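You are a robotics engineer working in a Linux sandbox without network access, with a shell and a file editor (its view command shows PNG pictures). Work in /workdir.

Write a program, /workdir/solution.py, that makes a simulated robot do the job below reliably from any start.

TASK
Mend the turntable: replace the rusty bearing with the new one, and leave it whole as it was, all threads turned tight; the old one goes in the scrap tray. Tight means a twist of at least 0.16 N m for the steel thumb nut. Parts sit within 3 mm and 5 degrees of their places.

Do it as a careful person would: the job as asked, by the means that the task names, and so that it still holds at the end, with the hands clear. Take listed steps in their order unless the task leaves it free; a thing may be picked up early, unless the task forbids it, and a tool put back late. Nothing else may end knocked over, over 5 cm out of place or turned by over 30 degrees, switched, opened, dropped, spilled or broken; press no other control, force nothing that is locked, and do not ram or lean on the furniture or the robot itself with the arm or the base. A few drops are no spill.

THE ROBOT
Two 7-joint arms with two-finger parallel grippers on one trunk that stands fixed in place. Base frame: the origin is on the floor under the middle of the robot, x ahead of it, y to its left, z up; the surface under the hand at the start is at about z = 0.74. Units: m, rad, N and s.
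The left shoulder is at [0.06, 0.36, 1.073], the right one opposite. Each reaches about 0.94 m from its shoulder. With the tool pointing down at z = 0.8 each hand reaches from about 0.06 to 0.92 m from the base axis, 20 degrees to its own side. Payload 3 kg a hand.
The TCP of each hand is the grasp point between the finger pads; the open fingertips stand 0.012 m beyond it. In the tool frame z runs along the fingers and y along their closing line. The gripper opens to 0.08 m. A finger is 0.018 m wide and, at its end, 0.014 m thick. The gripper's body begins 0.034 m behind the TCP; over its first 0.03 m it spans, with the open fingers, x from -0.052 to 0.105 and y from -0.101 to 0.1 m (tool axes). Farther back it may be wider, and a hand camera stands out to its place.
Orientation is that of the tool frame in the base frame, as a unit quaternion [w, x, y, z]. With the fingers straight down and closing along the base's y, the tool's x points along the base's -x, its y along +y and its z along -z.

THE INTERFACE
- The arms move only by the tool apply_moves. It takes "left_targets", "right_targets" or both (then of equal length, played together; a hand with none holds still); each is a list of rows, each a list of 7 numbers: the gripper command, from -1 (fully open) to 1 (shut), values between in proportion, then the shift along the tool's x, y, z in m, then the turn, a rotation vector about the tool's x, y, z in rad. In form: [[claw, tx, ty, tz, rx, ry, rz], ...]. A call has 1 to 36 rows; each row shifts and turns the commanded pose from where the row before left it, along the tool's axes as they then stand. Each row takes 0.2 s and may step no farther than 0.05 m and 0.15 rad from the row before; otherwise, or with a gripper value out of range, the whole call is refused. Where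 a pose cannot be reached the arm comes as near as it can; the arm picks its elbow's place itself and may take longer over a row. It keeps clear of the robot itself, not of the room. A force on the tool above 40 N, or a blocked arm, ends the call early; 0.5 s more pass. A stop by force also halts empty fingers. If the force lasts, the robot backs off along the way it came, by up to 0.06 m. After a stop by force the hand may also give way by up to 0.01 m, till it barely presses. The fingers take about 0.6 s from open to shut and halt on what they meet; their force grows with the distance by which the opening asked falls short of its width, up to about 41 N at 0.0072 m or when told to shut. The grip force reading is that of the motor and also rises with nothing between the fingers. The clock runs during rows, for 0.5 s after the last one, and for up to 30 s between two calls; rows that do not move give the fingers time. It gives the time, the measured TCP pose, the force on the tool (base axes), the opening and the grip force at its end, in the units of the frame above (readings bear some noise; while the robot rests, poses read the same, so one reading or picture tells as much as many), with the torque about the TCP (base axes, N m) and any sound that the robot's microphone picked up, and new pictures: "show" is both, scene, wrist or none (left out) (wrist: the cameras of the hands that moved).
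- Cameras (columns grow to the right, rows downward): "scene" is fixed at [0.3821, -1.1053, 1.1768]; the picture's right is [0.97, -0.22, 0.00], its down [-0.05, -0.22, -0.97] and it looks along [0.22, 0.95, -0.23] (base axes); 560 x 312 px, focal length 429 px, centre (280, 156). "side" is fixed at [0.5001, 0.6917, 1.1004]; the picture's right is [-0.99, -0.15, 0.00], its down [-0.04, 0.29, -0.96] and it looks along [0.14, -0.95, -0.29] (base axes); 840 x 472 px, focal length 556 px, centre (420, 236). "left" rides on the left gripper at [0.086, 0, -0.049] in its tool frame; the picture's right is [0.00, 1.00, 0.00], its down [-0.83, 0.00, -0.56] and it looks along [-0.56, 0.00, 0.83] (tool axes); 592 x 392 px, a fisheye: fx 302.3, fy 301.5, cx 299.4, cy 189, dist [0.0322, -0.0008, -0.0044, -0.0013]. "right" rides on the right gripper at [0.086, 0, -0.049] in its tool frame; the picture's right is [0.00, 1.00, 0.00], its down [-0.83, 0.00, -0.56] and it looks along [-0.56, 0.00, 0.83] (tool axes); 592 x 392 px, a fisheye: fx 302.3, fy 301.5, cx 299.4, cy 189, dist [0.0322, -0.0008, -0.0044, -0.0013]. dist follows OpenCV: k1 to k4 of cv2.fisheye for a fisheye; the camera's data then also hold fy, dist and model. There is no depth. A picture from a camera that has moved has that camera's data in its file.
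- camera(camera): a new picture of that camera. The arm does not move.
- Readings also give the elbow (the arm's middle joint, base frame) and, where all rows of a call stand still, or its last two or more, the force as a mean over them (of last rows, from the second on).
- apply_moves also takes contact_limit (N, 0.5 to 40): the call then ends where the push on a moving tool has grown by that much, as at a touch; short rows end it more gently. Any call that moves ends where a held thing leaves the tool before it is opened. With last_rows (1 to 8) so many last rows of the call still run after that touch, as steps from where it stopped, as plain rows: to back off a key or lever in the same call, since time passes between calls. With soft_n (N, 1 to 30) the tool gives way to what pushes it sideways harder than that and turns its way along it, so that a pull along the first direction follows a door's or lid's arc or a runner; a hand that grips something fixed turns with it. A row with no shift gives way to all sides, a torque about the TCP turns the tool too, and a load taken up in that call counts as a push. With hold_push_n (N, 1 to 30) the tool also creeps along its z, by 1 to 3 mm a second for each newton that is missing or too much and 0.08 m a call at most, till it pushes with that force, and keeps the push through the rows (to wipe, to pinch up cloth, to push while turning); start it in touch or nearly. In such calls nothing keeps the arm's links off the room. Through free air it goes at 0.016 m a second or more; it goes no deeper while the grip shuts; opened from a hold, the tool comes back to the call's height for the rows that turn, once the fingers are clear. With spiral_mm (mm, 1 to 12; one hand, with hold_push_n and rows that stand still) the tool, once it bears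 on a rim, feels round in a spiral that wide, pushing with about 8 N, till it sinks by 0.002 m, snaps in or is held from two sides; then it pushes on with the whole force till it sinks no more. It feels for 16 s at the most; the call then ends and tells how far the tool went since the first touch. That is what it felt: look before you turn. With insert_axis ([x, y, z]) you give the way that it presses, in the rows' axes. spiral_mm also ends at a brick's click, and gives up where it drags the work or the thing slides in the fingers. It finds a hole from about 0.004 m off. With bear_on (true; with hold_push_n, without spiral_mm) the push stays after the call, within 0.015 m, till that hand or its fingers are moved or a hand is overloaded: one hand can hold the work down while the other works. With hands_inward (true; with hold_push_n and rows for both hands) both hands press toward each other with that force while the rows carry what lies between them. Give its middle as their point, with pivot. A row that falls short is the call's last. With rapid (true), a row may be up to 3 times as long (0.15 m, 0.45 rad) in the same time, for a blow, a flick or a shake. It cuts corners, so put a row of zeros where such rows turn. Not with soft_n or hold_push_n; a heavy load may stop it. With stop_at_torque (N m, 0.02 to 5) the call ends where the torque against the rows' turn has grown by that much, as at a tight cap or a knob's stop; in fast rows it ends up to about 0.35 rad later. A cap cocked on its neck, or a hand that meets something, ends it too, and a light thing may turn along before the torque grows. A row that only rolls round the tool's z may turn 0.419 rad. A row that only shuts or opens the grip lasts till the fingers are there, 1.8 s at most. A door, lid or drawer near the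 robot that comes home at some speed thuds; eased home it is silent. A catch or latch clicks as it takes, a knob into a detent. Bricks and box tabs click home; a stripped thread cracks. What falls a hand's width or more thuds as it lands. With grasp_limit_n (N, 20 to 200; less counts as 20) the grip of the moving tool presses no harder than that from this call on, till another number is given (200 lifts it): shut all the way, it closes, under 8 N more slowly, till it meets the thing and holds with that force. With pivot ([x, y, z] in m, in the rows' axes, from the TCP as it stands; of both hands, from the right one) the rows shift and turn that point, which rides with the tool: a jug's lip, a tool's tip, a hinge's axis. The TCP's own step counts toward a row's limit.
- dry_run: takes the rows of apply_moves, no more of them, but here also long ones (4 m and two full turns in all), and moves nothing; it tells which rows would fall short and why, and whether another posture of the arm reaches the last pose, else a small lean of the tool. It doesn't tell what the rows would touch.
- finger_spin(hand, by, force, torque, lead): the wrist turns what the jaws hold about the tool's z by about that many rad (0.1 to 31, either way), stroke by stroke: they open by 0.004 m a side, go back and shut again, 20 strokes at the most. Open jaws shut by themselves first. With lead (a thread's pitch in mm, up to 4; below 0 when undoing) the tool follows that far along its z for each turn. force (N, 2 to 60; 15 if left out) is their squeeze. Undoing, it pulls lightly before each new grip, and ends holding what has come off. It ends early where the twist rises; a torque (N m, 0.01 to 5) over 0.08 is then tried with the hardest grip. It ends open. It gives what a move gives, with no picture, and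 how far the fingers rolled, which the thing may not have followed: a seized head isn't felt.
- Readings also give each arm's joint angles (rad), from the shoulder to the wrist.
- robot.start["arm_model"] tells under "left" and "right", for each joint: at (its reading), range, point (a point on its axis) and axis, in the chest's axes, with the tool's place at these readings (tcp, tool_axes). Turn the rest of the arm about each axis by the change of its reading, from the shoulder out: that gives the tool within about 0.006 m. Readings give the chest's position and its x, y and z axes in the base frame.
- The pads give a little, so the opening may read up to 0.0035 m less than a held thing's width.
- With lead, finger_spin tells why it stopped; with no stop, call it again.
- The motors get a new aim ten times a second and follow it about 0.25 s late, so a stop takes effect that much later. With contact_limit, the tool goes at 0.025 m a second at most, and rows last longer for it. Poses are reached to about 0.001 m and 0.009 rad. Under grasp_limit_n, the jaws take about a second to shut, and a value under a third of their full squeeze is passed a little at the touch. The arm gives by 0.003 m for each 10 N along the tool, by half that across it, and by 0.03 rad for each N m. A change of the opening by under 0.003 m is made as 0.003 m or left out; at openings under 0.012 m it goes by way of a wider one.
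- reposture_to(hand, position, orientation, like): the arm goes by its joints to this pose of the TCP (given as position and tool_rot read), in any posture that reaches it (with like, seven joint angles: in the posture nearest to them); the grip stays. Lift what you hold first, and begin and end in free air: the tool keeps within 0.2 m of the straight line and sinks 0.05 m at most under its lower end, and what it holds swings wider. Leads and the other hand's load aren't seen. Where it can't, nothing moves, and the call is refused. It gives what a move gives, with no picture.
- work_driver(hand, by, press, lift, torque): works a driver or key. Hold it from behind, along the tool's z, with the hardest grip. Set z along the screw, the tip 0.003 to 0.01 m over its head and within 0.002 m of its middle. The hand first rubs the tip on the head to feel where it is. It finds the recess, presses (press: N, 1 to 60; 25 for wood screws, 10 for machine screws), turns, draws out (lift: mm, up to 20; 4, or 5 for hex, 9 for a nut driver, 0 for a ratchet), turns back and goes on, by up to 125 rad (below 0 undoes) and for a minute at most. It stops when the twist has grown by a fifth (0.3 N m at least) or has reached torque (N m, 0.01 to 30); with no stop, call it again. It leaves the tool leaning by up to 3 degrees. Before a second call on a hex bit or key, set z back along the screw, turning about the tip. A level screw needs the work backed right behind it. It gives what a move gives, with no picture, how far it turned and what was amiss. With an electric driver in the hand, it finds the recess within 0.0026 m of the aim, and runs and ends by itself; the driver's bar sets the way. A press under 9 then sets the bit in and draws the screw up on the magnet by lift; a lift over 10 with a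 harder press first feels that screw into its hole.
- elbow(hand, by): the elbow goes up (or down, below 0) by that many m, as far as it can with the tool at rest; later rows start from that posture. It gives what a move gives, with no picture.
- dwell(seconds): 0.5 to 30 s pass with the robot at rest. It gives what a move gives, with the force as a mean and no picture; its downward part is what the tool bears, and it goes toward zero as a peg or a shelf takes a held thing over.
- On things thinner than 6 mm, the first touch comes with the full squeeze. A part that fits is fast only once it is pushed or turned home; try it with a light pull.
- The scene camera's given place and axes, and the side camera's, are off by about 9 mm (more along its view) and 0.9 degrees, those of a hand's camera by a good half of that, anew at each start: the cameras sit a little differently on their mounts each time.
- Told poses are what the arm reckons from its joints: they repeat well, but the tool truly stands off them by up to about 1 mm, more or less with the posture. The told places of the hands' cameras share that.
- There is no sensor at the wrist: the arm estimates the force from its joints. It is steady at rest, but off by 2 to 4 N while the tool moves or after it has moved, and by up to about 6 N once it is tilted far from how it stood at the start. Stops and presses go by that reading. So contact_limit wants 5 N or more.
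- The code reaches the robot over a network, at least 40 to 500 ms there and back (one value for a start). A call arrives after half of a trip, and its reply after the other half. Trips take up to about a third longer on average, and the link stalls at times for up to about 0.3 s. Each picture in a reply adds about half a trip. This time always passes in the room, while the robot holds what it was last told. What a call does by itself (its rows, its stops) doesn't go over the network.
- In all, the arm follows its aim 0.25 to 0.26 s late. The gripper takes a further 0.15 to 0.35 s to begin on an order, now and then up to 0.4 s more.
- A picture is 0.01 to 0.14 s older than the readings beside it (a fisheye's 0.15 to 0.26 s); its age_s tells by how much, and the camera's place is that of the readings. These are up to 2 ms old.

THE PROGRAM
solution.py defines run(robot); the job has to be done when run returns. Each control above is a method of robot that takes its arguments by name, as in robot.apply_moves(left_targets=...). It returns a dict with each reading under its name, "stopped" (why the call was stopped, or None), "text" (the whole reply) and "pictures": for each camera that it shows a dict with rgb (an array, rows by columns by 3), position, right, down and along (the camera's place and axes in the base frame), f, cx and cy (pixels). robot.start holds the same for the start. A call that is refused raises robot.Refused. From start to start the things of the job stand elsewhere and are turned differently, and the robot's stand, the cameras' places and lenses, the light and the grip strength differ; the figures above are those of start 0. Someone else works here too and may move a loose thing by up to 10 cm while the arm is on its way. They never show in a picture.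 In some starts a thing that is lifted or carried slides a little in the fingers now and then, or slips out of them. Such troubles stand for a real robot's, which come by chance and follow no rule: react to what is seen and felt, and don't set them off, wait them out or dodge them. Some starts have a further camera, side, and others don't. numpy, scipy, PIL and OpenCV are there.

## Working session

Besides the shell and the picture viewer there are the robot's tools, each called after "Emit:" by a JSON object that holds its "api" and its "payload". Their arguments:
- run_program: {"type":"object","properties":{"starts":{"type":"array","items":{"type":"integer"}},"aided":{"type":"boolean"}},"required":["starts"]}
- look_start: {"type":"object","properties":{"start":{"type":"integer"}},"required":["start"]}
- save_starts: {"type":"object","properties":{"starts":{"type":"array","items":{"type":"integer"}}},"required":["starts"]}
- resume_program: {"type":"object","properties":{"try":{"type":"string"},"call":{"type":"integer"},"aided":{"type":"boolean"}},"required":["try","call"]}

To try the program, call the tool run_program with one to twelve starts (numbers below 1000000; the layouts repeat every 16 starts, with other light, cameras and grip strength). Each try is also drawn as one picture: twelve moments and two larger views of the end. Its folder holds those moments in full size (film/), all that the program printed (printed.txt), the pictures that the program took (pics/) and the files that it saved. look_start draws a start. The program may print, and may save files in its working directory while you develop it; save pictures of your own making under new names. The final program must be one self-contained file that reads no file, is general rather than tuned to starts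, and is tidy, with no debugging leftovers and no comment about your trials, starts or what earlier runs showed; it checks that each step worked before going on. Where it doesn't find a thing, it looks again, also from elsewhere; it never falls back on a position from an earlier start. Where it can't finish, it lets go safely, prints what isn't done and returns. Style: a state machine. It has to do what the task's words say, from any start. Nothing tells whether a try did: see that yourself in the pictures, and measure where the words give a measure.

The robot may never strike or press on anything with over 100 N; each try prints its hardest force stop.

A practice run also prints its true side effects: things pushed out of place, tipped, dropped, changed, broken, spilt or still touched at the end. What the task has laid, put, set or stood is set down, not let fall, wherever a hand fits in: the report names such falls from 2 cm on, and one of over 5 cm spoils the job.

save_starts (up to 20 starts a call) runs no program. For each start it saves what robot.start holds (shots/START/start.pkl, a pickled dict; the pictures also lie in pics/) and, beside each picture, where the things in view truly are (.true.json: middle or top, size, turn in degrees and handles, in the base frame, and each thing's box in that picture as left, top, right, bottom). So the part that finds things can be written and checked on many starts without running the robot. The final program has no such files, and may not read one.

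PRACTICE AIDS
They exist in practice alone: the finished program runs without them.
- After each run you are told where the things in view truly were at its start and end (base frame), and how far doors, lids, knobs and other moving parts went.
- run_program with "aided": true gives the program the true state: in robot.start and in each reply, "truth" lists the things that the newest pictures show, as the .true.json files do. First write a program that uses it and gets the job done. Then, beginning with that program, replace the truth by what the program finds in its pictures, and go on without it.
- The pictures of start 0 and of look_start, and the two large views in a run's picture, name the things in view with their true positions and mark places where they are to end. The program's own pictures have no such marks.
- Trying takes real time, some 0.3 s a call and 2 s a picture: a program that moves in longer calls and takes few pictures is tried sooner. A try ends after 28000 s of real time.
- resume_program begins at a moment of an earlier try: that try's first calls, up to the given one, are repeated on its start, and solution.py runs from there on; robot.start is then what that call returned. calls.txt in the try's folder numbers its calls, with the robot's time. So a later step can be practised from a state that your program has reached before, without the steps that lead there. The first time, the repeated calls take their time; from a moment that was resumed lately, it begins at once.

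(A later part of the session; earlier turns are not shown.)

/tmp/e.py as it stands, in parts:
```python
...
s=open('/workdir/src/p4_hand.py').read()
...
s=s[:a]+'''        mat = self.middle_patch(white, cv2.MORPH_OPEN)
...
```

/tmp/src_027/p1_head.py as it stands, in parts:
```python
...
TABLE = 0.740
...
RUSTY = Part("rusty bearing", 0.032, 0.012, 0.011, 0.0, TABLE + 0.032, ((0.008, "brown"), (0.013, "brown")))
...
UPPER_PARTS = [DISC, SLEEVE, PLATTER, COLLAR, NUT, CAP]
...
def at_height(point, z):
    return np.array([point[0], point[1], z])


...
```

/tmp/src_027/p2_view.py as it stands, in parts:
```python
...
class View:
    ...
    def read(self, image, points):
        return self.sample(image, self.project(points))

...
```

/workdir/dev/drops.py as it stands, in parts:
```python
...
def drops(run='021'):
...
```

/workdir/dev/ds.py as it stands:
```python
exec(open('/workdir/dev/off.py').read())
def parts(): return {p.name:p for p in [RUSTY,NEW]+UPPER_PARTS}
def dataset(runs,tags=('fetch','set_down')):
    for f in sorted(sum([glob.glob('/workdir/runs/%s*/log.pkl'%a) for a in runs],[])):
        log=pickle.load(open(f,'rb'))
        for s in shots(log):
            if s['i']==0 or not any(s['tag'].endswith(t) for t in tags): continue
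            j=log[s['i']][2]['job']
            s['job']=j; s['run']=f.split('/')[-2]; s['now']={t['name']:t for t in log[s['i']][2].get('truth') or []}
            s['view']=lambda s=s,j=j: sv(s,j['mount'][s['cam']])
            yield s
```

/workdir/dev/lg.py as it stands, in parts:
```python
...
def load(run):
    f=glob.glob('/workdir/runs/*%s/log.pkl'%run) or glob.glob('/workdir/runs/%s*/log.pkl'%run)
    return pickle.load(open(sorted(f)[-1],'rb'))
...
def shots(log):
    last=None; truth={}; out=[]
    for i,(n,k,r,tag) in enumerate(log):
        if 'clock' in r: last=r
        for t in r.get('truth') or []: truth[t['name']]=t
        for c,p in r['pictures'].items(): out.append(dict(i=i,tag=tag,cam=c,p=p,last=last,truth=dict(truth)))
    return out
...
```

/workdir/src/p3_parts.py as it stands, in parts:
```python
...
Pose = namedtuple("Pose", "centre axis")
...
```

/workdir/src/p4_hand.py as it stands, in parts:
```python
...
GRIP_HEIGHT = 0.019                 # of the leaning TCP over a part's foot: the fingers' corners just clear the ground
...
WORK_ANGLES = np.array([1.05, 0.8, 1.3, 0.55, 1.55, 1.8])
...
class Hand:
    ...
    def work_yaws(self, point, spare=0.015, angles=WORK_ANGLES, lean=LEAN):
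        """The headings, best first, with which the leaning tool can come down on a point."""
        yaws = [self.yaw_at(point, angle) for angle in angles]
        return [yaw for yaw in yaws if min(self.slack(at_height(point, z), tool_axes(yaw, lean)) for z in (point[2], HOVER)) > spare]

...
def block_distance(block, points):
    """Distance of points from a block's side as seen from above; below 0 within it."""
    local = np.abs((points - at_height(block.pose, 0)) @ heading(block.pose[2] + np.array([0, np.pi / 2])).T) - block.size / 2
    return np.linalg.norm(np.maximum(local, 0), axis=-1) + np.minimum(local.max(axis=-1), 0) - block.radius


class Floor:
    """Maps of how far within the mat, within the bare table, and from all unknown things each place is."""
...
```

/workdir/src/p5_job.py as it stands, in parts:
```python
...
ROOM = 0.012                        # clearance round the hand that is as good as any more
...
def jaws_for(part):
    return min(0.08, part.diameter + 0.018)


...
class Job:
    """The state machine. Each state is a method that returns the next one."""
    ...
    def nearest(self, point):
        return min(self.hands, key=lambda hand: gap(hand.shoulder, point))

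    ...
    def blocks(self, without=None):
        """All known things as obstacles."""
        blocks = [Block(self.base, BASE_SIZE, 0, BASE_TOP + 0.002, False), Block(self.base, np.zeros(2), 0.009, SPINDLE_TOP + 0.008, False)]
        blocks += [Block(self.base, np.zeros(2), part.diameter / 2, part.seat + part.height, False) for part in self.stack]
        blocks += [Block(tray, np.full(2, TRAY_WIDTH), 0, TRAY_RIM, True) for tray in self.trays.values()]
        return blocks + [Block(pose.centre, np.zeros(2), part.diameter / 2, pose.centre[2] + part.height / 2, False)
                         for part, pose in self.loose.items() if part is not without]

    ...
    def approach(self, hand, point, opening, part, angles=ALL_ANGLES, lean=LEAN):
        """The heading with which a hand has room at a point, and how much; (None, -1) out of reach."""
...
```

Emit:
{"api": "run_program", "payload": {"starts": [124,125,126,127,128,129,130,131,132,133,134,135], "aided": true}}

```text
start 124: the program ran to its end; ended at 650 s after 396 calls; force stops 0; side effects: none; picture: runs/033_start124/film.png
truly, at the start (base frame, m): turntable base middle [0.701, 0.004, 0.802], turned -73.0 degrees; new bearing middle [0.7, 0.158, 0.75], turned -69.0 degrees; black index disc middle [0.701, 0.004, 0.791], turned -73.0 degrees; brass sleeve middle [0.701, 0.004, 0.807], turned -73.0 degrees; white platter middle [0.701, 0.004, 0.822], turned -73.0 degrees; blue collar middle [0.701, 0.004, 0.833], turned -73.0 degrees; steel thumb nut middle [0.701, 0.004, 0.847], turned -73.0 degrees; red dust cap middle [0.701, 0.004, 0.863], turned -73.0 degrees; rusty bearing middle [0.701, 0.004, 0.778], turned -73.0 degrees; turn scrap top [0.661, -0.146, 0.744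], turned -116.0 degrees; folded teal t-shirt middle [0.605, -0.364, 0.771], turned -89.0 degrees; scrap tray middle [0.661, -0.146, 0.748], turned -116.0 degrees; folded teal t-shirt middle [0.615, -0.36, 0.75], turned -91.0 degrees; trophy middle [0.765, -0.29, 0.766], turned -90.0 degrees; cube care case middle [0.63, 0.4, 0.752], turned -90.0 degrees; spares tray middle [0.7, 0.158, 0.748], turned -69.0 degrees
truly, at the end (base frame, m): turntable base middle [0.701, 0.004, 0.802], turned -73.0 degrees; new bearing middle [0.701, 0.004, 0.778], turned -79.0 degrees; black index disc middle [0.702, 0.004, 0.791], turned -74.0 degrees; brass sleeve middle [0.702, 0.004, 0.807], turned -80.0 degrees; white platter middle [0.702, 0.004, 0.822], turned -74.0 degrees; blue collar middle [0.702, 0.004, 0.833], turned -74.0 degrees; steel thumb nut middle [0.701, 0.004, 0.847], turned -136.0 degrees; red dust cap middle [0.701, 0.004, 0.863], turned -73.0 degrees; rusty bearing middle [0.663, -0.147, 0.75], turned -99.0 degrees; turn scrap top [0.661, -0.146, 0.744], turned -116.0 degrees; blue dropper cap middle [0.502, 0.55, 0.751], turned -90.0 degrees; red oil dropper middle [0.553, 0.55, 0.771], turned -90.0 degrees; yellow tension key middle [0.605, 0.55, 0.763], turned -90.0 degrees; folded teal t-shirt middle [0.605, -0.364, 0.771], turned -89.0 degrees; cube care case middle [0.63, 0.4, 0.752], turned -90.0 degrees
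#91 t=161 Setback in 'park': induced drop of steel thumb nut at [0.601 0.074 0.892]
#92 t=162 Looking for the steel thumb nut.
#110 t=201 Looking for the steel thumb nut.
#129 t=236 Looking for the steel thumb nut.
#198 t=350 Setback in 'take_off': induced drop of rusty bearing at [0.701 0.004 0.858]
#372 t=616 The nut has taken 0.37 N m and is down tight.
#396 t=650 The turntable is mended.

start 125: the program ran to its end; ended at 340 s after 173 calls; force stops 0; side effects: none; picture: runs/033_start125/film.png
truly, at the start (base frame, m): turntable base middle [0.767, -0.048, 0.802], turned -67.0 degrees; new bearing middle [0.656, 0.195, 0.75], turned -75.0 degrees; black index disc middle [0.767, -0.048, 0.791], turned -67.0 degrees; brass sleeve middle [0.767, -0.048, 0.807], turned -67.0 degrees; white platter middle [0.767, -0.048, 0.822], turned -67.0 degrees; blue collar middle [0.767, -0.048, 0.833], turned -67.0 degrees; steel thumb nut middle [0.767, -0.048, 0.847], turned -67.0 degrees; red dust cap middle [0.767, -0.048, 0.863], turned -67.0 degrees; rusty bearing middle [0.767, -0.048, 0.778], turned -67.0 degrees; turn scrap top [0.616, -0.14, 0.744], turned -111.0 degrees; trophy middle [0.665, -0.29, 0.766], turned -90.0 degrees; folded teal t-shirt middle [0.505, -0.364, 0.771], turned -89.0 degrees; spares tray middle [0.656, 0.195, 0.748], turned -75.0 degrees; folded teal t-shirt middle [0.515, -0.36, 0.75], turned -91.0 degrees; medal middle [0.735, -0.29, 0.749], turned -86.0 degrees; gift box middle [0.715, -0.4, 0.76], turned -90.0 degrees
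truly, at the end (base frame, m): turntable base middle [0.767, -0.048, 0.802], turned -67.0 degrees; new bearing middle [0.656, 0.195, 0.75], turned -75.0 degrees; black index disc middle [0.767, -0.048, 0.791], turned -67.0 degrees; brass sleeve middle [0.756, 0.102, 0.749], turned -41.0 degrees; white platter middle [0.606, 0.052, 0.746], turned -82.0 degrees; blue collar middle [0.717, 0.042, 0.745], turned -56.0 degrees; steel thumb nut middle [0.647, -0.008, 0.747], turned 166.0 degrees; red dust cap middle [0.642, -0.038, 0.748], turned -64.0 degrees; rusty bearing middle [0.767, -0.048, 0.778], turned -67.0 degrees; turn scrap top [0.616, -0.14, 0.744], turned -111.0 degrees; red oil dropper middle [0.453, 0.55, 0.771], turned -90.0 degrees; blue dropper cap middle [0.402, 0.55, 0.751], turned -90.0 degrees; yellow tension key middle [0.505, 0.55, 0.763], turned -90.0 degrees; folded teal t-shirt middle [0.505, -0.364, 0.771], turned -89.0 degrees; cube care case middle [0.53, 0.4, 0.752], turned -90.0 degrees; green tin lid middle [0.563, 0.55, 0.745], turned -90.0 degrees
#107 t=202 Setback in 'park': induced drop of blue collar at [0.717 0.042 0.892]
#108 t=204 Looking for the blue collar.
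#126 t=239 Looking for the blue collar.
#167 t=313 Setback in 'park': there is no room for the black index disc
#167 t=313 Setback in 'park': there is no room for the black index disc
#167 t=313 Setback in 'park': there is no room for the black index disc
#167 t=313 Setback in 'park': there is no room for the black index disc
#167 t=313 Setback in 'park': there is no room for the black index disc
#167 t=313 Setback in 'park': there is no room for the black index disc
#167 t=313 Setback in 'park': there is no room for the black index disc
#167 t=313 Setback in 'park': there is no room for the black index disc
#173 t=340 Not done: fit the new bearing, fit the black index disc, fit the brass sleeve, fit the white platter, fit the blue collar, fit the steel thumb nut, fit the red

start 126: the program ran to its end; ended at 497 s after 215 calls; force stops 0; side effects: none; picture: runs/033_start126/film.png
truly, at the start (base frame, m): turntable base middle [0.788, -0.017, 0.802], turned -75.0 degrees; new bearing middle [0.769, 0.139, 0.75], turned -115.0 degrees; black index disc middle [0.788, -0.017, 0.791], turned -75.0 degrees; brass sleeve middle [0.788, -0.017, 0.807], turned -75.0 degrees; white platter middle [0.788, -0.017, 0.822], turned -75.0 degrees; blue collar middle [0.788, -0.017, 0.833], turned -75.0 degrees; steel thumb nut middle [0.788, -0.017, 0.847], turned -75.0 degrees; red dust cap middle [0.788, -0.017, 0.863], turned -75.0 degrees; rusty bearing middle [0.788, -0.017, 0.778], turned -75.0 degrees; turn scrap top [0.706, -0.187, 0.744], turned -103.0 degrees; folded teal t-shirt middle [0.655, -0.415, 0.771], turned -89.0 degrees; scrap tray middle [0.706, -0.187, 0.748], turned -103.0 degrees; folded teal t-shirt middle [0.665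, -0.411, 0.75], turned -91.0 degrees; trophy middle [0.815, -0.34, 0.766], turned -90.0 degrees; cube care case middle [0.68, 0.35, 0.752], turned -90.0 degrees; spares tray middle [0.769, 0.139, 0.748], turned -115.0 degrees
truly, at the end (base frame, m): turntable base middle [0.788, -0.017, 0.802], turned -75.0 degrees; new bearing middle [0.769, 0.139, 0.75], turned -115.0 degrees; black index disc middle [0.788, -0.017, 0.791], turned -75.0 degrees; brass sleeve middle [0.789, -0.017, 0.807], turned -75.0 degrees; white platter middle [0.839, -0.178, 0.746], turned -87.0 degrees; blue collar middle [0.679, 0.074, 0.745], turned -68.0 degrees; steel thumb nut middle [0.658, 0.006, 0.747], turned 48.0 degrees; red dust cap middle [0.697, -0.037, 0.748], turned -74.0 degrees; rusty bearing middle [0.788, -0.017, 0.778], turned -75.0 degrees; turn scrap top [0.706, -0.187, 0.744], turned -103.0 degrees; blue dropper cap middle [0.552, 0.5, 0.751], turned -90.0 degrees; red oil dropper middle [0.603, 0.5, 0.771], turned -90.0 degrees; yellow tension key middle [0.655, 0.5, 0.763], turned -90.0 degrees; folded teal t-shirt middle [0.655, -0.415, 0.771], turned -89.0 degrees
#126 t=296 Setback in 'park': induced drop of steel thumb nut at [ 0.732 -0.002  0.892]
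#127 t=297 Looking for the steel thumb nut.
#149 t=346 Looking for the steel thumb nut.
#168 t=384 Looking for the steel thumb nut.
#209 t=453 Setback in 'park': there is no room for the brass sleeve
#209 t=453 Setback in 'park': there is no room for the brass sleeve
#209 t=453 Setback in 'park': there is no room for the brass sleeve
#209 t=453 Setback in 'park': there is no room for the brass sleeve
#209 t=453 Setback in 'park': there is no room for the brass sleeve
#209 t=453 Setback in 'park': there is no room for the brass sleeve
#209 t=453 Setback in 'park': there is no room for the brass sleeve
#209 t=453 Setback in 'park': there is no room for the brass sleeve
#215 t=496 Not done: fit the new bearing, fit the black index disc, fit the brass sleeve, fit the white platter, fit the blue collar, fit the steel thumb nut, fit the red

start 127: the program ran to its end; ended at 641 s after 357 calls; force stops 0; side effects: none; picture: runs/033_start127/film.png
truly, at the start (base frame, m): turntable base middle [0.736, 0.056, 0.802], turned -117.0 degrees; new bearing middle [0.685, 0.195, 0.75], turned -90.0 degrees; black index disc middle [0.736, 0.056, 0.791], turned -117.0 degrees; brass sleeve middle [0.736, 0.056, 0.807], turned -117.0 degrees; white platter middle [0.736, 0.056, 0.822], turned -117.0 degrees; blue collar middle [0.736, 0.056, 0.833], turned -117.0 degrees; steel thumb nut middle [0.736, 0.056, 0.847], turned -117.0 degrees; red dust cap middle [0.736, 0.056, 0.863], turned -117.0 degrees; rusty bearing middle [0.736, 0.056, 0.778], turned -117.0 degrees; turn scrap top [0.701, -0.14, 0.744], turned -105.0 degrees; folded teal t-shirt middle [0.555, -0.364, 0.771], turned -89.0 degrees; folded teal t-shirt middle [0.565, -0.36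, 0.75], turned -91.0 degrees; trophy middle [0.715, -0.29, 0.766], turned -90.0 degrees; cube care case middle [0.58, 0.4, 0.752], turned -90.0 degrees; spares tray middle [0.685, 0.195, 0.748], turned -90.0 degrees; scrap tray middle [0.701, -0.14, 0.748], turned -105.0 degrees
truly, at the end (base frame, m): turntable base middle [0.736, 0.056, 0.802], turned -117.0 degrees; new bearing middle [0.736, 0.056, 0.778], turned -139.0 degrees; black index disc middle [0.679, -0.023, 0.756], turned 37.0 degrees; brass sleeve middle [0.645, -0.016, 0.749], turned -132.0 degrees; white platter middle [0.557, 0.165, 0.746], turned -72.0 degrees; blue collar middle [0.608, 0.115, 0.745], turned -145.0 degrees; steel thumb nut middle [0.626, 0.045, 0.747], turned 132.0 degrees; red dust cap middle [0.656, 0.095, 0.748], turned -19.0 degrees; rusty bearing middle [0.703, -0.141, 0.75], turned -146.0 degrees; turn scrap top [0.701, -0.14, 0.744], turned -105.0 degrees; red oil dropper middle [0.503, 0.55, 0.771], turned -90.0 degrees; yellow tension key middle [0.555, 0.55, 0.763], turned -90.0 degrees; folded teal t-shirt middle [0.555, -0.364, 0.771], turned -89.0 degrees; cube care case middle [0.58, 0.4, 0.752], turned -90.0 degrees; green tin lid middle [0.613, 0.55, 0.745], turned -90.0 degrees; folded teal t-shirt middle [0.565, -0.36, 0.75], turned -91.0 degrees
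#29 t=49 Setback in 'park': induced drop of red dust cap at [0.696 0.076 0.892]
#32 t=52 Looking for the red dust cap.
#58 t=108 Looking for the red dust cap.
#77 t=150 Looking for the red dust cap.
#96 t=187 Looking for the red dust cap.
#247 t=472 Looking for the new bearing.
#283 t=526 Setback in 'fit': induced drop of black index disc at [0.687 0.02  0.892]
#284 t=528 Looking for the black index disc.
#292 t=538 Setback in 'rescue': no hand can get at the black index disc
#293 t=541 Looking for the black index disc.
#301 t=551 Setback in 'rescue': no hand can get at the black index disc
#302 t=556 Looking for the black index disc.
#310 t=565 Setback in 'rescue': no hand can get at the black index disc
#311 t=569 Looking for the black index disc.
#319 t=578 Setback in 'rescue': no hand can get at the black index disc
#320 t=582 Looking for the black index disc.
#328 t=591 Setback in 'rescue': no hand can get at the black index disc
#329 t=595 Looking for the black index disc.
#337 t=605 Setback in 'rescue': no hand can get at the black index disc
#338 t=609 Looking for the black index disc.
#346 t=619 Setback in 'rescue': no hand can get at the black index disc
#347 t=623 Looking for the black index disc.
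#355 t=632 Setback in 'rescue': no hand can get at the black index disc
#357 t=640 Not done: fit the black index disc, fit the brass sleeve, fit the white platter, fit the blue collar, fit the steel thumb nut, fit the red dust cap, tighten th

start 128: the program ran to its end; ended at 754 s after 436 calls; force stops 0; side effects: none; picture: runs/033_start128/film.png
truly, at the start (base frame, m): turntable base middle [0.719, -0.003, 0.802], turned -146.0 degrees; new bearing middle [0.629, 0.206, 0.75], turned -61.0 degrees; black index disc middle [0.719, -0.003, 0.791], turned -146.0 degrees; brass sleeve middle [0.719, -0.003, 0.807], turned -146.0 degrees; white platter middle [0.719, -0.003, 0.822], turned -146.0 degrees; blue collar middle [0.719, -0.003, 0.833], turned -146.0 degrees; steel thumb nut middle [0.719, -0.003, 0.847], turned -146.0 degrees; red dust cap middle [0.719, -0.003, 0.863], turned -146.0 degrees; rusty bearing middle [0.719, -0.003, 0.778], turned -146.0 degrees; turn scrap top [0.705, -0.151, 0.744], turned -73.0 degrees; folded teal t-shirt middle [0.555, -0.365, 0.771], turned -89.0 degrees; folded teal t-shirt middle [0.565, -0.361, 0.75], turned -91.0 degrees; spares tray middle [0.629, 0.206, 0.748], turned -61.0 degrees; cube care case middle [0.58, 0.4, 0.752], turned -90.0 degrees; trophy middle [0.715, -0.29, 0.766], turned -90.0 degrees; orange cloth middle [0.811, 0.336, 0.755], its own corners [[0.779, 0.436, 0.741], [0.813, 0.361, 0.741], [0.888, 0.274, 0.741], [0.858, 0.374, 0.742]], 27% lying open
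truly, at the end (base frame, m): turntable base middle [0.72, -0.003, 0.802], turned -146.0 degrees; new bearing middle [0.72, -0.004, 0.778], turned -74.0 degrees; black index disc middle [0.72, -0.004, 0.791], turned -145.0 degrees; brass sleeve middle [0.72, -0.004, 0.807], turned -125.0 degrees; white platter middle [0.72, -0.004, 0.822], turned -143.0 degrees; blue collar middle [0.72, -0.004, 0.833], turned -147.0 degrees; steel thumb nut middle [0.72, -0.003, 0.847], turned 116.0 degrees; red dust cap middle [0.72, -0.003, 0.863], turned 148.0 degrees; rusty bearing middle [0.706, -0.151, 0.75], turned -172.0 degrees; turn scrap top [0.705, -0.151, 0.744], turned -73.0 degrees; red oil dropper middle [0.503, 0.55, 0.771], turned -90.0 degrees; blue dropper cap middle [0.452, 0.55, 0.751], turned -90.0 degrees; yellow tension key middle [0.555, 0.55, 0.763], turned -90.0 degrees; folded teal t-shirt middle [0.555, -0.365, 0.771], turned -89.0 degrees; cube care case middle [0.58, 0.4, 0.752], turned -90.0 degrees; green tin lid middle [0.613, 0.55, 0.745], turned -90.0 degrees
#29 t=48 Setback in 'park': induced drop of red dust cap at [0.64  0.057 0.892]
#30 t=50 Looking for the red dust cap.
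#47 t=78 Setback in 'rescue': the fingers did not close on the red dust cap
#49 t=85 Looking for the red dust cap.
#67 t=124 Looking for the red dust cap.
#86 t=162 Looking for the red dust cap.
#105 t=204 Looking for the red dust cap.
#124 t=240 Looking for the red dust cap.
#408 t=710 The nut has taken 0.38 N m and is down tight.
#436 t=754 The turntable is mended.

start 129: the program ran to its end; ended at 697 s after 366 calls; force stops 0; side effects: none; picture: runs/033_start129/film.png
truly, at the start (base frame, m): turntable base middle [0.626, -0.014, 0.802], turned -114.0 degrees; new bearing middle [0.655, 0.157, 0.75], turned -112.0 degrees; black index disc middle [0.626, -0.014, 0.791], turned -114.0 degrees; brass sleeve middle [0.626, -0.014, 0.807], turned -114.0 degrees; white platter middle [0.626, -0.014, 0.822], turned -114.0 degrees; blue collar middle [0.626, -0.014, 0.833], turned -114.0 degrees; steel thumb nut middle [0.626, -0.014, 0.847], turned -114.0 degrees; red dust cap middle [0.626, -0.014, 0.863], turned -114.0 degrees; rusty bearing middle [0.626, -0.014, 0.778], turned -114.0 degrees; turn scrap top [0.676, -0.212, 0.744], turned -53.0 degrees; folded teal t-shirt middle [0.555, -0.415, 0.771], turned -89.0 degrees; folded teal t-shirt middle [0.565, -0.411, 0.75], turned -91.0 degrees; trophy middle [0.715, -0.34, 0.766], turned -90.0 degrees; spares tray middle [0.655, 0.157, 0.748], turned -112.0 degrees; scrap tray middle [0.676, -0.212, 0.748], turned -53.0 degrees; cube care case middle [0.58, 0.35, 0.752], turned -90.0 degrees
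truly, at the end (base frame, m): turntable base middle [0.626, -0.014, 0.802], turned -114.0 degrees; new bearing middle [0.627, -0.014, 0.778], turned -149.0 degrees; black index disc middle [0.627, -0.014, 0.791], turned -113.0 degrees; brass sleeve middle [0.627, -0.014, 0.807], turned -114.0 degrees; white platter middle [0.627, -0.014, 0.822], turned -114.0 degrees; blue collar middle [0.627, -0.014, 0.833], turned -114.0 degrees; steel thumb nut middle [0.626, -0.014, 0.847], turned 134.0 degrees; red dust cap middle [0.626, -0.014, 0.863], turned -112.0 degrees; rusty bearing middle [0.677, -0.212, 0.75], turned -131.0 degrees; turn scrap top [0.676, -0.212, 0.744], turned -53.0 degrees; red oil dropper middle [0.503, 0.5, 0.771], turned -90.0 degrees; blue dropper cap middle [0.452, 0.5, 0.751], turned -90.0 degrees; yellow tension key middle [0.555, 0.5, 0.763], turned -90.0 degrees; folded teal t-shirt middle [0.555, -0.415, 0.771], turned -89.0 degrees; folded teal t-shirt middle [0.565, -0.411, 0.75], turned -91.0 degrees; green tin lid middle [0.613, 0.5, 0.745], turned -90.0 degrees
#241 t=459 Setback in 'fit': induced drop of blue collar at [ 0.626 -0.014  0.852]
#249 t=474 Looking for the blue collar.
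#342 t=656 The nut has taken 0.34 N m and is down tight.
#366 t=697 The turntable is mended.

start 130: the program ran to its end; ended at 628 s after 348 calls; force stops 0; side effects: turn worn was dropped, not set down; picture: runs/033_start130/film.png
truly, at the start (base frame, m): turntable base middle [0.738, 0.047, 0.802], turned -84.0 degrees; new bearing middle [0.713, 0.243, 0.75], turned -113.0 degrees; black index disc middle [0.738, 0.047, 0.791], turned -84.0 degrees; brass sleeve middle [0.738, 0.047, 0.807], turned -84.0 degrees; white platter middle [0.738, 0.047, 0.822], turned -84.0 degrees; blue collar middle [0.738, 0.047, 0.833], turned -84.0 degrees; steel thumb nut middle [0.738, 0.047, 0.847], turned -84.0 degrees; red dust cap middle [0.738, 0.047, 0.863], turned -84.0 degrees; rusty bearing middle [0.738, 0.047, 0.778], turned -84.0 degrees; turn scrap top [0.671, -0.107, 0.744], turned -117.0 degrees; spares tray middle [0.713, 0.243, 0.748], turned -113.0 degrees; folded teal t-shirt middle [0.605, -0.315, 0.771], turned -89.0 degrees; cube care case middle [0.63, 0.45, 0.752], turned -90.0 degrees; folded teal t-shirt middle [0.615, -0.311, 0.75], turned -91.0 degrees; scrap tray middle [0.671, -0.107, 0.748], turned -117.0 degrees; trophy middle [0.765, -0.24, 0.766], turned -90.0 degrees
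truly, at the end (base frame, m): turntable base middle [0.738, 0.047, 0.802], turned -84.0 degrees; new bearing middle [0.738, 0.048, 0.778], turned -127.0 degrees; black index disc middle [0.738, 0.047, 0.791], turned -84.0 degrees; brass sleeve middle [0.739, 0.047, 0.807], turned -76.0 degrees; white platter middle [0.738, 0.047, 0.822], turned -84.0 degrees; blue collar middle [0.738, 0.047, 0.833], turned -89.0 degrees; steel thumb nut middle [0.738, 0.047, 0.847], turned -143.0 degrees; red dust cap middle [0.738, 0.047, 0.863], turned -83.0 degrees; rusty bearing middle [0.671, -0.107, 0.75], turned -111.0 degrees; turn scrap top [0.671, -0.107, 0.744], turned -117.0 degrees; blue dropper cap middle [0.502, 0.6, 0.751], turned -90.0 degrees; red oil dropper middle [0.553, 0.6, 0.771], turned -90.0 degrees; yellow tension key middle [0.605, 0.6, 0.763], turned -90.0 degrees; cube care case middle [0.63, 0.45, 0.752], turned -90.0 degrees
#91 t=175 Setback in 'park': induced drop of steel thumb nut at [0.637 0.018 0.892]
#92 t=177 Looking for the steel thumb nut.
#164 t=310 Setback in 'scrap': induced drop of rusty bearing at [ 0.672 -0.106  0.81 ]
#166 t=315 Looking for the rusty bearing.
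#324 t=590 The nut has taken 0.40 N m and is down tight.
#348 t=628 The turntable is mended.

start 131: the program ran to its end; ended at 563 s after 349 calls; force stops 0; side effects: none; picture: runs/033_start131/film.png
truly, at the start (base frame, m): turntable base middle [0.588, 0.1, 0.802], turned -112.0 degrees; new bearing middle [0.634, 0.263, 0.75], turned -125.0 degrees; black index disc middle [0.588, 0.1, 0.791], turned -112.0 degrees; brass sleeve middle [0.588, 0.1, 0.807], turned -112.0 degrees; white platter middle [0.588, 0.1, 0.822], turned -112.0 degrees; blue collar middle [0.588, 0.1, 0.833], turned -112.0 degrees; steel thumb nut middle [0.588, 0.1, 0.847], turned -112.0 degrees; red dust cap middle [0.588, 0.1, 0.863], turned -112.0 degrees; rusty bearing middle [0.588, 0.1, 0.778], turned -112.0 degrees; turn scrap top [0.662, -0.065, 0.744], turned -101.0 degrees; folded teal t-shirt middle [0.505, -0.264, 0.771], turned -89.0 degrees; folded teal t-shirt middle [0.515, -0.26, 0.75], turned -91.0 degrees; trophy middle [0.665, -0.19, 0.766], turned -90.0 degrees; scrap tray middle [0.662, -0.065, 0.748], turned -101.0 degrees; spares tray middle [0.634, 0.263, 0.748], turned -125.0 degrees; medal middle [0.735, -0.19, 0.749], turned -86.0 degrees
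truly, at the end (base frame, m): turntable base middle [0.587, 0.1, 0.802], turned -112.0 degrees; new bearing middle [0.588, 0.1, 0.778], turned -143.0 degrees; black index disc middle [0.588, 0.1, 0.791], turned -111.0 degrees; brass sleeve middle [0.588, 0.1, 0.807], turned -114.0 degrees; white platter middle [0.588, 0.1, 0.822], turned -111.0 degrees; blue collar middle [0.588, 0.1, 0.833], turned -111.0 degrees; steel thumb nut middle [0.587, 0.1, 0.847], turned 142.0 degrees; red dust cap middle [0.587, 0.1, 0.863], turned -113.0 degrees; rusty bearing middle [0.661, -0.067, 0.75], turned -106.0 degrees; turn scrap top [0.662, -0.066, 0.744], turned -101.0 degrees; cube care case middle [0.53, 0.5, 0.752], turned -90.0 degrees; yellow tension key middle [0.505, 0.65, 0.763], turned -90.0 degrees; green tin lid middle [0.563, 0.65, 0.745], turned -90.0 degrees; big cube core middle [0.57, -0.695, 0.779], turned -90.0 degrees; folded teal t-shirt middle [0.505, -0.264, 0.771], turned -89.0 degrees
#208 t=348 Setback in 'fit': induced drop of brass sleeve at [0.587 0.1   0.87 ]
#326 t=529 The nut has taken 0.48 N m and is down tight.
#349 t=563 The turntable is mended.

start 132: the program ran to its end; ended at 622 s after 379 calls; force stops 0; side effects: none; picture: runs/033_start132/film.png
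truly, at the start (base frame, m): turntable base middle [0.756, 0.064, 0.802], turned -93.0 degrees; new bearing middle [0.708, 0.249, 0.75], turned -109.0 degrees; black index disc middle [0.756, 0.064, 0.791], turned -93.0 degrees; brass sleeve middle [0.756, 0.064, 0.807], turned -93.0 degrees; white platter middle [0.756, 0.064, 0.822], turned -93.0 degrees; blue collar middle [0.756, 0.064, 0.833], turned -93.0 degrees; steel thumb nut middle [0.756, 0.064, 0.847], turned -93.0 degrees; red dust cap middle [0.756, 0.064, 0.863], turned -93.0 degrees; rusty bearing middle [0.756, 0.064, 0.778], turned -93.0 degrees; turn scrap top [0.758, -0.09, 0.744], turned -88.0 degrees; spares tray middle [0.708, 0.249, 0.748], turned -109.0 degrees; cube care case middle [0.68, 0.45, 0.752], turned -90.0 degrees; folded teal t-shirt middle [0.655, -0.315, 0.771], turned -89.0 degrees; folded teal t-shirt middle [0.665, -0.311, 0.75], turned -91.0 degrees; blue dropper cap middle [0.552, 0.6, 0.751], turned -90.0 degrees; red oil dropper middle [0.603, 0.6, 0.771], turned -90.0 degrees
truly, at the end (base frame, m): turntable base middle [0.756, 0.064, 0.802], turned -93.0 degrees; new bearing middle [0.756, 0.064, 0.778], turned -123.0 degrees; black index disc middle [0.755, 0.063, 0.791], turned -93.0 degrees; brass sleeve middle [0.755, 0.064, 0.807], turned -95.0 degrees; white platter middle [0.755, 0.064, 0.822], turned 171.0 degrees; blue collar middle [0.755, 0.064, 0.833], turned -92.0 degrees; steel thumb nut middle [0.756, 0.064, 0.847], turned 154.0 degrees; red dust cap middle [0.756, 0.064, 0.863], turned -92.0 degrees; rusty bearing middle [0.758, -0.09, 0.75], turned -117.0 degrees; turn scrap top [0.758, -0.09, 0.744], turned -88.0 degrees; blue dropper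 cap middle [0.552, 0.6, 0.751], turned -90.0 degrees; red oil dropper middle [0.603, 0.6, 0.771], turned -90.0 degrees
#32 t=50 Looking for the red dust cap.
#229 t=375 Setback in 'fit': induced drop of white platter at [0.706 0.026 0.892]
#230 t=376 Looking for the white platter.
#248 t=417 Looking for the white platter.
#355 t=583 The nut has taken 0.42 N m and is down tight.
#379 t=622 The turntable is mended.

start 133: the program ran to its end; ended at 692 s after 407 calls; force stops 0; side effects: none; picture: runs/033_start133/film.png
truly, at the start (base frame, m): turntable base middle [0.62, -0.016, 0.802], turned -46.0 degrees; new bearing middle [0.681, 0.151, 0.75], turned -110.0 degrees; black index disc middle [0.62, -0.016, 0.791], turned -46.0 degrees; brass sleeve middle [0.62, -0.016, 0.807], turned -46.0 degrees; white platter middle [0.62, -0.016, 0.822], turned -46.0 degrees; blue collar middle [0.62, -0.016, 0.833], turned -46.0 degrees; steel thumb nut middle [0.62, -0.016, 0.847], turned -46.0 degrees; red dust cap middle [0.62, -0.016, 0.863], turned -46.0 degrees; rusty bearing middle [0.62, -0.016, 0.778], turned -46.0 degrees; turn scrap top [0.658, -0.177, 0.744], turned -75.0 degrees; folded teal t-shirt middle [0.505, -0.414, 0.771], turned -89.0 degrees; folded teal t-shirt middle [0.515, -0.41, 0.75], turned -91.0 degrees; cube care case middle [0.53, 0.35, 0.752], turned -90.0 degrees; trophy middle [0.665, -0.34, 0.766], turned -90.0 degrees; scrap tray middle [0.658, -0.177, 0.748], turned -75.0 degrees; spares tray middle [0.681, 0.151, 0.748], turned -110.0 degrees
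truly, at the end (base frame, m): turntable base middle [0.62, -0.016, 0.802], turned -46.0 degrees; new bearing middle [0.62, -0.015, 0.778], turned -145.0 degrees; black index disc middle [0.62, -0.015, 0.791], turned -48.0 degrees; brass sleeve middle [0.619, -0.015, 0.807], turned -50.0 degrees; white platter middle [0.619, -0.015, 0.822], turned -45.0 degrees; blue collar middle [0.619, -0.015, 0.833], turned -45.0 degrees; steel thumb nut middle [0.62, -0.016, 0.847], turned 26.0 degrees; red dust cap middle [0.62, -0.016, 0.863], turned -48.0 degrees; rusty bearing middle [0.658, -0.178, 0.75], turned -60.0 degrees; turn scrap top [0.658, -0.177, 0.744], turned -75.0 degrees; red oil dropper middle [0.453, 0.5, 0.771], turned -90.0 degrees; blue dropper cap middle [0.402, 0.5, 0.751], turned -90.0 degrees; yellow tension key middle [0.505, 0.5, 0.763], turned -90.0 degrees; folded teal t-shirt middle [0.505, -0.414, 0.771], turned -89.0 degrees; folded teal t-shirt middle [0.515, -0.41, 0.75], turned -91.0 degrees; green tin lid middle [0.563, 0.5, 0.745], turned -90.0 degrees
#175 t=316 Setback in 'fetch': induced drop of new bearing at [0.679 0.152 0.891]
#177 t=318 Looking for the new bearing.
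#276 t=459 Setback in 'fit': induced drop of steel thumb nut at [ 0.618 -0.014  0.892]
#279 t=462 Looking for the steel thumb nut.
#301 t=514 Looking for the steel thumb nut.
#383 t=655 The nut has taken 0.47 N m and is down tight.
#407 t=692 The turntable is mended.

start 134: the program ran to its end; ended at 860 s after 549 calls; force stops 0; side effects: none; picture: runs/033_start134/film.png
truly, at the start (base frame, m): turntable base middle [0.633, 0.053, 0.802], turned -49.0 degrees; new bearing middle [0.661, 0.265, 0.75], turned -127.0 degrees; black index disc middle [0.633, 0.053, 0.791], turned -49.0 degrees; brass sleeve middle [0.633, 0.053, 0.807], turned -49.0 degrees; white platter middle [0.633, 0.053, 0.822], turned -49.0 degrees; blue collar middle [0.633, 0.053, 0.833], turned -49.0 degrees; steel thumb nut middle [0.633, 0.053, 0.847], turned -49.0 degrees; red dust cap middle [0.633, 0.053, 0.863], turned -49.0 degrees; rusty bearing middle [0.633, 0.053, 0.778], turned -49.0 degrees; turn scrap top [0.712, -0.096, 0.744], turned -75.0 degrees; folded teal t-shirt middle [0.555, -0.315, 0.771], turned -89.0 degrees; folded teal t-shirt middle [0.565, -0.311, 0.75], turned -91.0 degrees; trophy middle [0.715, -0.24, 0.766], turned -90.0 degrees; spares tray middle [0.661, 0.265, 0.748], turned -127.0 degrees; scrap tray middle [0.712, -0.096, 0.748], turned -75.0 degrees; cube care case middle [0.58, 0.45, 0.752], turned -90.0 degrees
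truly, at the end (base frame, m): turntable base middle [0.633, 0.053, 0.802], turned -49.0 degrees; new bearing middle [0.634, 0.053, 0.778], turned -145.0 degrees; black index disc middle [0.633, 0.053, 0.791], turned 89.0 degrees; brass sleeve middle [0.633, 0.052, 0.807], turned -91.0 degrees; white platter middle [0.633, 0.053, 0.822], turned -48.0 degrees; blue collar middle [0.634, 0.053, 0.833], turned -46.0 degrees; steel thumb nut middle [0.633, 0.053, 0.847], turned -53.0 degrees; red dust cap middle [0.633, 0.053, 0.863], turned 43.0 degrees; rusty bearing middle [0.713, -0.095, 0.75], turned -41.0 degrees; turn scrap top [0.712, -0.096, 0.744], turned -75.0 degrees; red oil dropper middle [0.503, 0.6, 0.771], turned -90.0 degrees; blue dropper cap middle [0.452, 0.6, 0.751], turned -90.0 degrees; yellow tension key middle [0.555, 0.6, 0.763], turned -90.0 degrees; cube care case middle [0.58, 0.45, 0.752], turned -90.0 degrees; folded teal t-shirt middle [0.555, -0.315, 0.771], turned -89.0 degrees; green tin lid middle [0.613, 0.6, 0.745], turned -90.0 degrees
#91 t=159 Setback in 'park': induced drop of steel thumb nut at [0.522 0.09  0.892]
#92 t=160 Looking for the steel thumb nut.
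#110 t=197 Looking for the steel thumb nut.
#129 t=233 Looking for the steel thumb nut.
#229 t=391 Setback in 'fetch': the held part slipped out of the fingers
#230 t=393 Looking for the black index disc.
#262 t=436 Setback in 'fetch': the held part slipped out of the fingers
#263 t=438 Looking for the brass sleeve.
#285 t=477 Looking for the brass sleeve.
#312 t=525 Setback in 'fit': the brass sleeve does not go down to its seat
#320 t=539 Looking for the brass sleeve.
#340 t=563 Setback in 'fit': induced drop of brass sleeve at [0.632 0.049 0.892]
#343 t=566 Looking for the brass sleeve.
#361 t=598 Looking for the brass sleeve.
#521 t=817 The nut has taken 0.51 N m and is down tight.
#549 t=860 The turntable is mended.

start 135: the program ran to its end; ended at 730 s after 392 calls; force stops 0; side effects: none; picture: runs/033_start135/film.png
truly, at the start (base frame, m): turntable base middle [0.599, 0.123, 0.802], turned -105.0 degrees; new bearing middle [0.65, 0.339, 0.75], turned -87.0 degrees; black index disc middle [0.599, 0.123, 0.791], turned -105.0 degrees; brass sleeve middle [0.599, 0.123, 0.807], turned -105.0 degrees; white platter middle [0.599, 0.123, 0.822], turned -105.0 degrees; blue collar middle [0.599, 0.123, 0.833], turned -105.0 degrees; steel thumb nut middle [0.599, 0.123, 0.847], turned -105.0 degrees; red dust cap middle [0.599, 0.123, 0.863], turned -105.0 degrees; rusty bearing middle [0.599, 0.123, 0.778], turned -105.0 degrees; turn scrap top [0.671, -0.046, 0.744], turned -110.0 degrees; trophy middle [0.665, -0.19, 0.766], turned -90.0 degrees; folded teal t-shirt middle [0.505, -0.264, 0.771], turned -89.0 degrees; folded teal t-shirt middle [0.515, -0.26, 0.75], turned -91.0 degrees; medal middle [0.735, -0.19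, 0.749], turned -86.0 degrees; cube care case middle [0.53, 0.5, 0.752], turned -90.0 degrees; gift box middle [0.715, -0.3, 0.76], turned -90.0 degrees
truly, at the end (base frame, m): turntable base middle [0.599, 0.123, 0.802], turned -105.0 degrees; new bearing middle [0.599, 0.123, 0.778], turned -108.0 degrees; black index disc middle [0.6, 0.123, 0.791], turned -105.0 degrees; brass sleeve middle [0.599, 0.123, 0.807], turned -106.0 degrees; white platter middle [0.599, 0.123, 0.822], turned -105.0 degrees; blue collar middle [0.599, 0.123, 0.833], turned 171.0 degrees; steel thumb nut middle [0.599, 0.123, 0.847], turned 145.0 degrees; red dust cap middle [0.599, 0.123, 0.863], turned -105.0 degrees; rusty bearing middle [0.671, -0.046, 0.75], turned -115.0 degrees; turn scrap top [0.671, -0.047, 0.744], turned -110.0 degrees; red oil dropper middle [0.453, 0.65, 0.771], turned -90.0 degrees; cube care case middle [0.53, 0.5, 0.752], turned -90.0 degrees; yellow tension key middle [0.505, 0.65, 0.763], turned -90.0 degrees; green tin lid middle [0.563, 0.65, 0.745], turned -90.0 degrees; big cube core middle [0.57, -0.695, 0.779], turned -90.0 degrees; folded teal t-shirt middle [0.505, -0.264, 0.771], turned -89.0 degrees
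#103 t=206 Setback in 'park': the held part slipped out of the fingers
#105 t=211 Looking for the blue collar.
#127 t=258 Looking for the blue collar.
#264 t=498 Setback in 'fetch': induced drop of blue collar at [0.502 0.057 0.892]
#265 t=500 Looking for the blue collar.
#369 t=691 The nut has taken 0.35 N m and is down tight.
#392 t=729 The turntable is mended.
```

```bash
cd /workdir; cat > /tmp/f1.py <<'E'
exec(open('/workdir/dev/drops.py').read())
def rebuild(run,i):
    log=load(run); j=log[i][2]['job']; P=parts()
    class R: start=log[0][2]; Refused=Exception
    job=Job(R); job.base=j['base']; job.trays=j['trays']; job.stack=[P[n] for n in j['stack']]
    V=[sv(s,j['mount'][s['cam']]) for s in shots(log) if s['i'] and s['tag'].startswith('survey') and ('calibrate' in s['tag'] or 'find_base' not in s['tag'])]
    st=job.stack; job.stack=[RUSTY]+UPPER_PARTS
    job.floor=Floor(V,job.base,job.blocks()); job.stack=st
    job.loose={P[n]:Pose(*v) for n,v in j['loose'].items()}; job.fitter=job.hand=job.nearest(job.base); job.held=j['held'] and P[j['held']]
    return job,log
if __name__=='__main__' and len(sys.argv)>1:
  ims=[]
  for run,i in (('033_start125',166),('033_start126',208)):
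    job,log=rebuild(run,i); part=job.held; F=job.floor
    im=np.dstack([F.on_mat>0,F.on_table>0,F.off_clutter>0]).astype(np.uint8)*90
    G=at_height(job.base,0)*0+F.grid; 
    for b in job.blocks(): im[block_distance(b,G)<0]=255
    room=np.min([block_distance(b,G) for b in job.blocks()]+[F.on_mat],axis=0)
    for a in range(0,len(G),3):
        for b in range(0,len(G),3):
            p=at_height(G[a,b],TABLE+GRIP_HEIGHT)
            if F.on_table[a,b]<0.02: continue
            ok=job.hand.work_yaws(p,0.03); ok2=job.hand.work_yaws(p,0.015)
            if room[a,b]>part.diameter/2+0.028: im[a,b]=(255,0,0)
            if ok2 and room[a,b]>part.diameter/2+0.005:
                r=job.approach(job.hand,p,jaws_for(part),part,WORK_ANGLES)[1]
                if r>0.004: im[a:a+2,b:b+2]=(0,255,0) if r==ROOM and ok else (255,255,0)
    ims.append(cv2.resize(im[::-1,::-1],None,fx=3,fy=3,interpolation=cv2.INTER_NEAREST))
  cv2.imwrite('/workdir/v/a.png',np.hstack(ims)[:,:,::-1])
E
python3 /tmp/f1.py 1
```

```text
Traceback (most recent call last):
  File "/tmp/f1.py", line 24, in <module>
    if room[a,b]>part.diameter/2+0.028: im[a,b]=(255,0,0)
                 ^^^^^^^^^^^^^
AttributeError: 'NoneType' object has no attribute 'diameter'
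```

View /workdir/v/a.png

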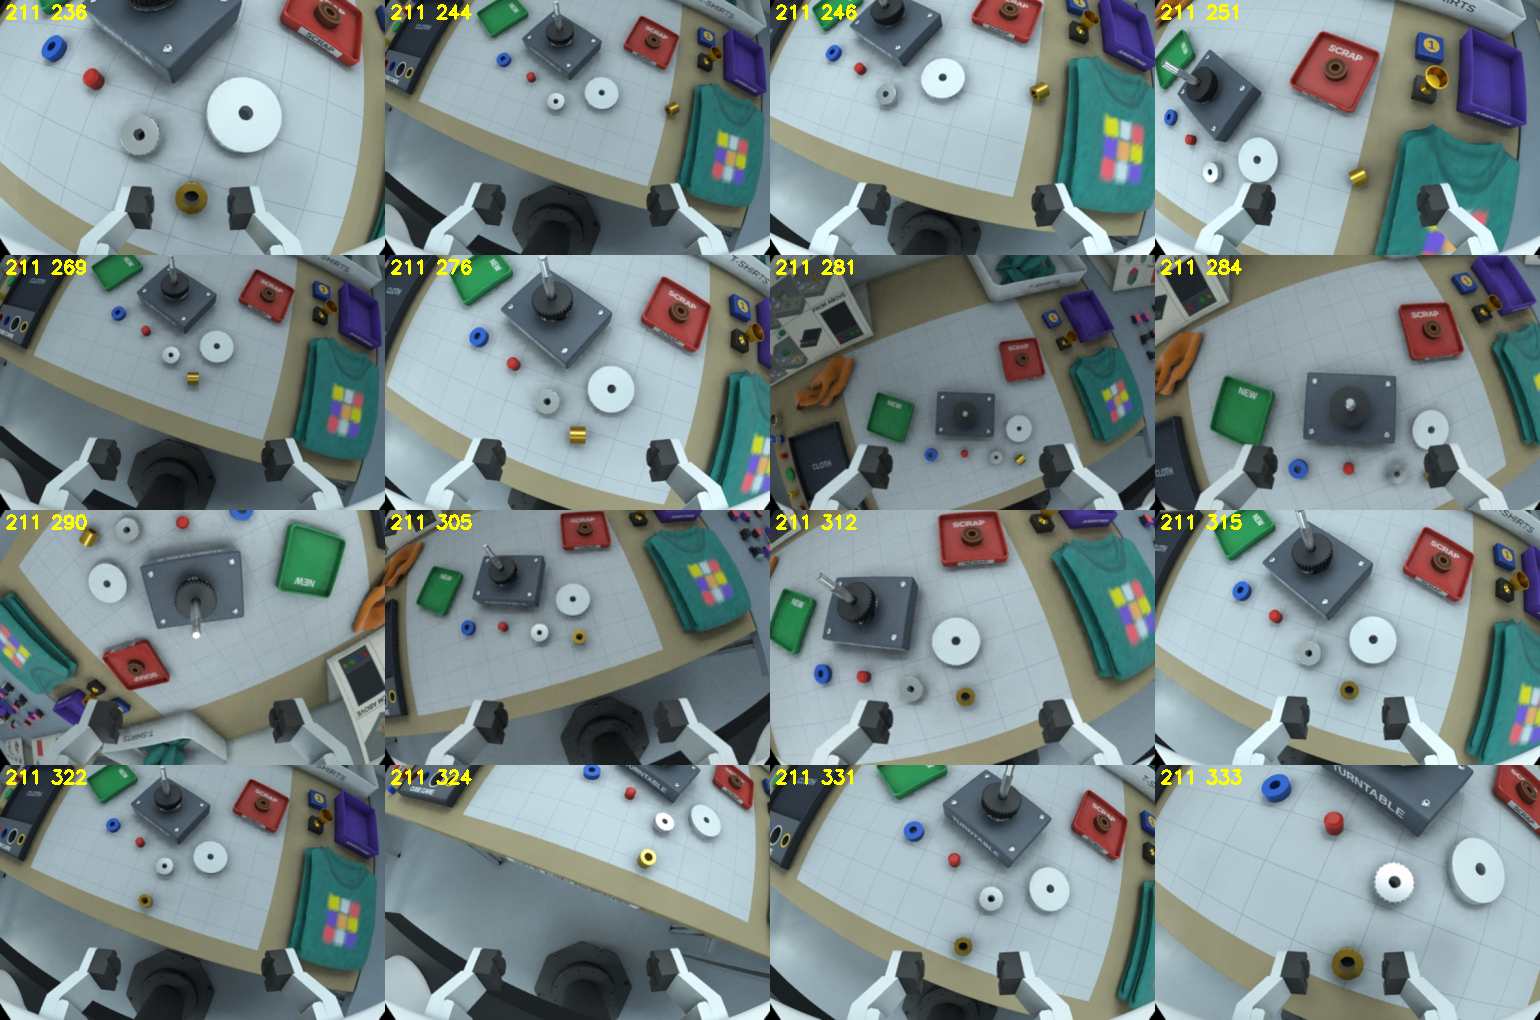

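```bash
cd /workdir; sed -i "s/'033_start125',166/'033_start125',167/; s/'033_start126',208/'033_start126',209/" /tmp/f1.py; python3 /tmp/f1.py 1
```

```text
(no output)
```

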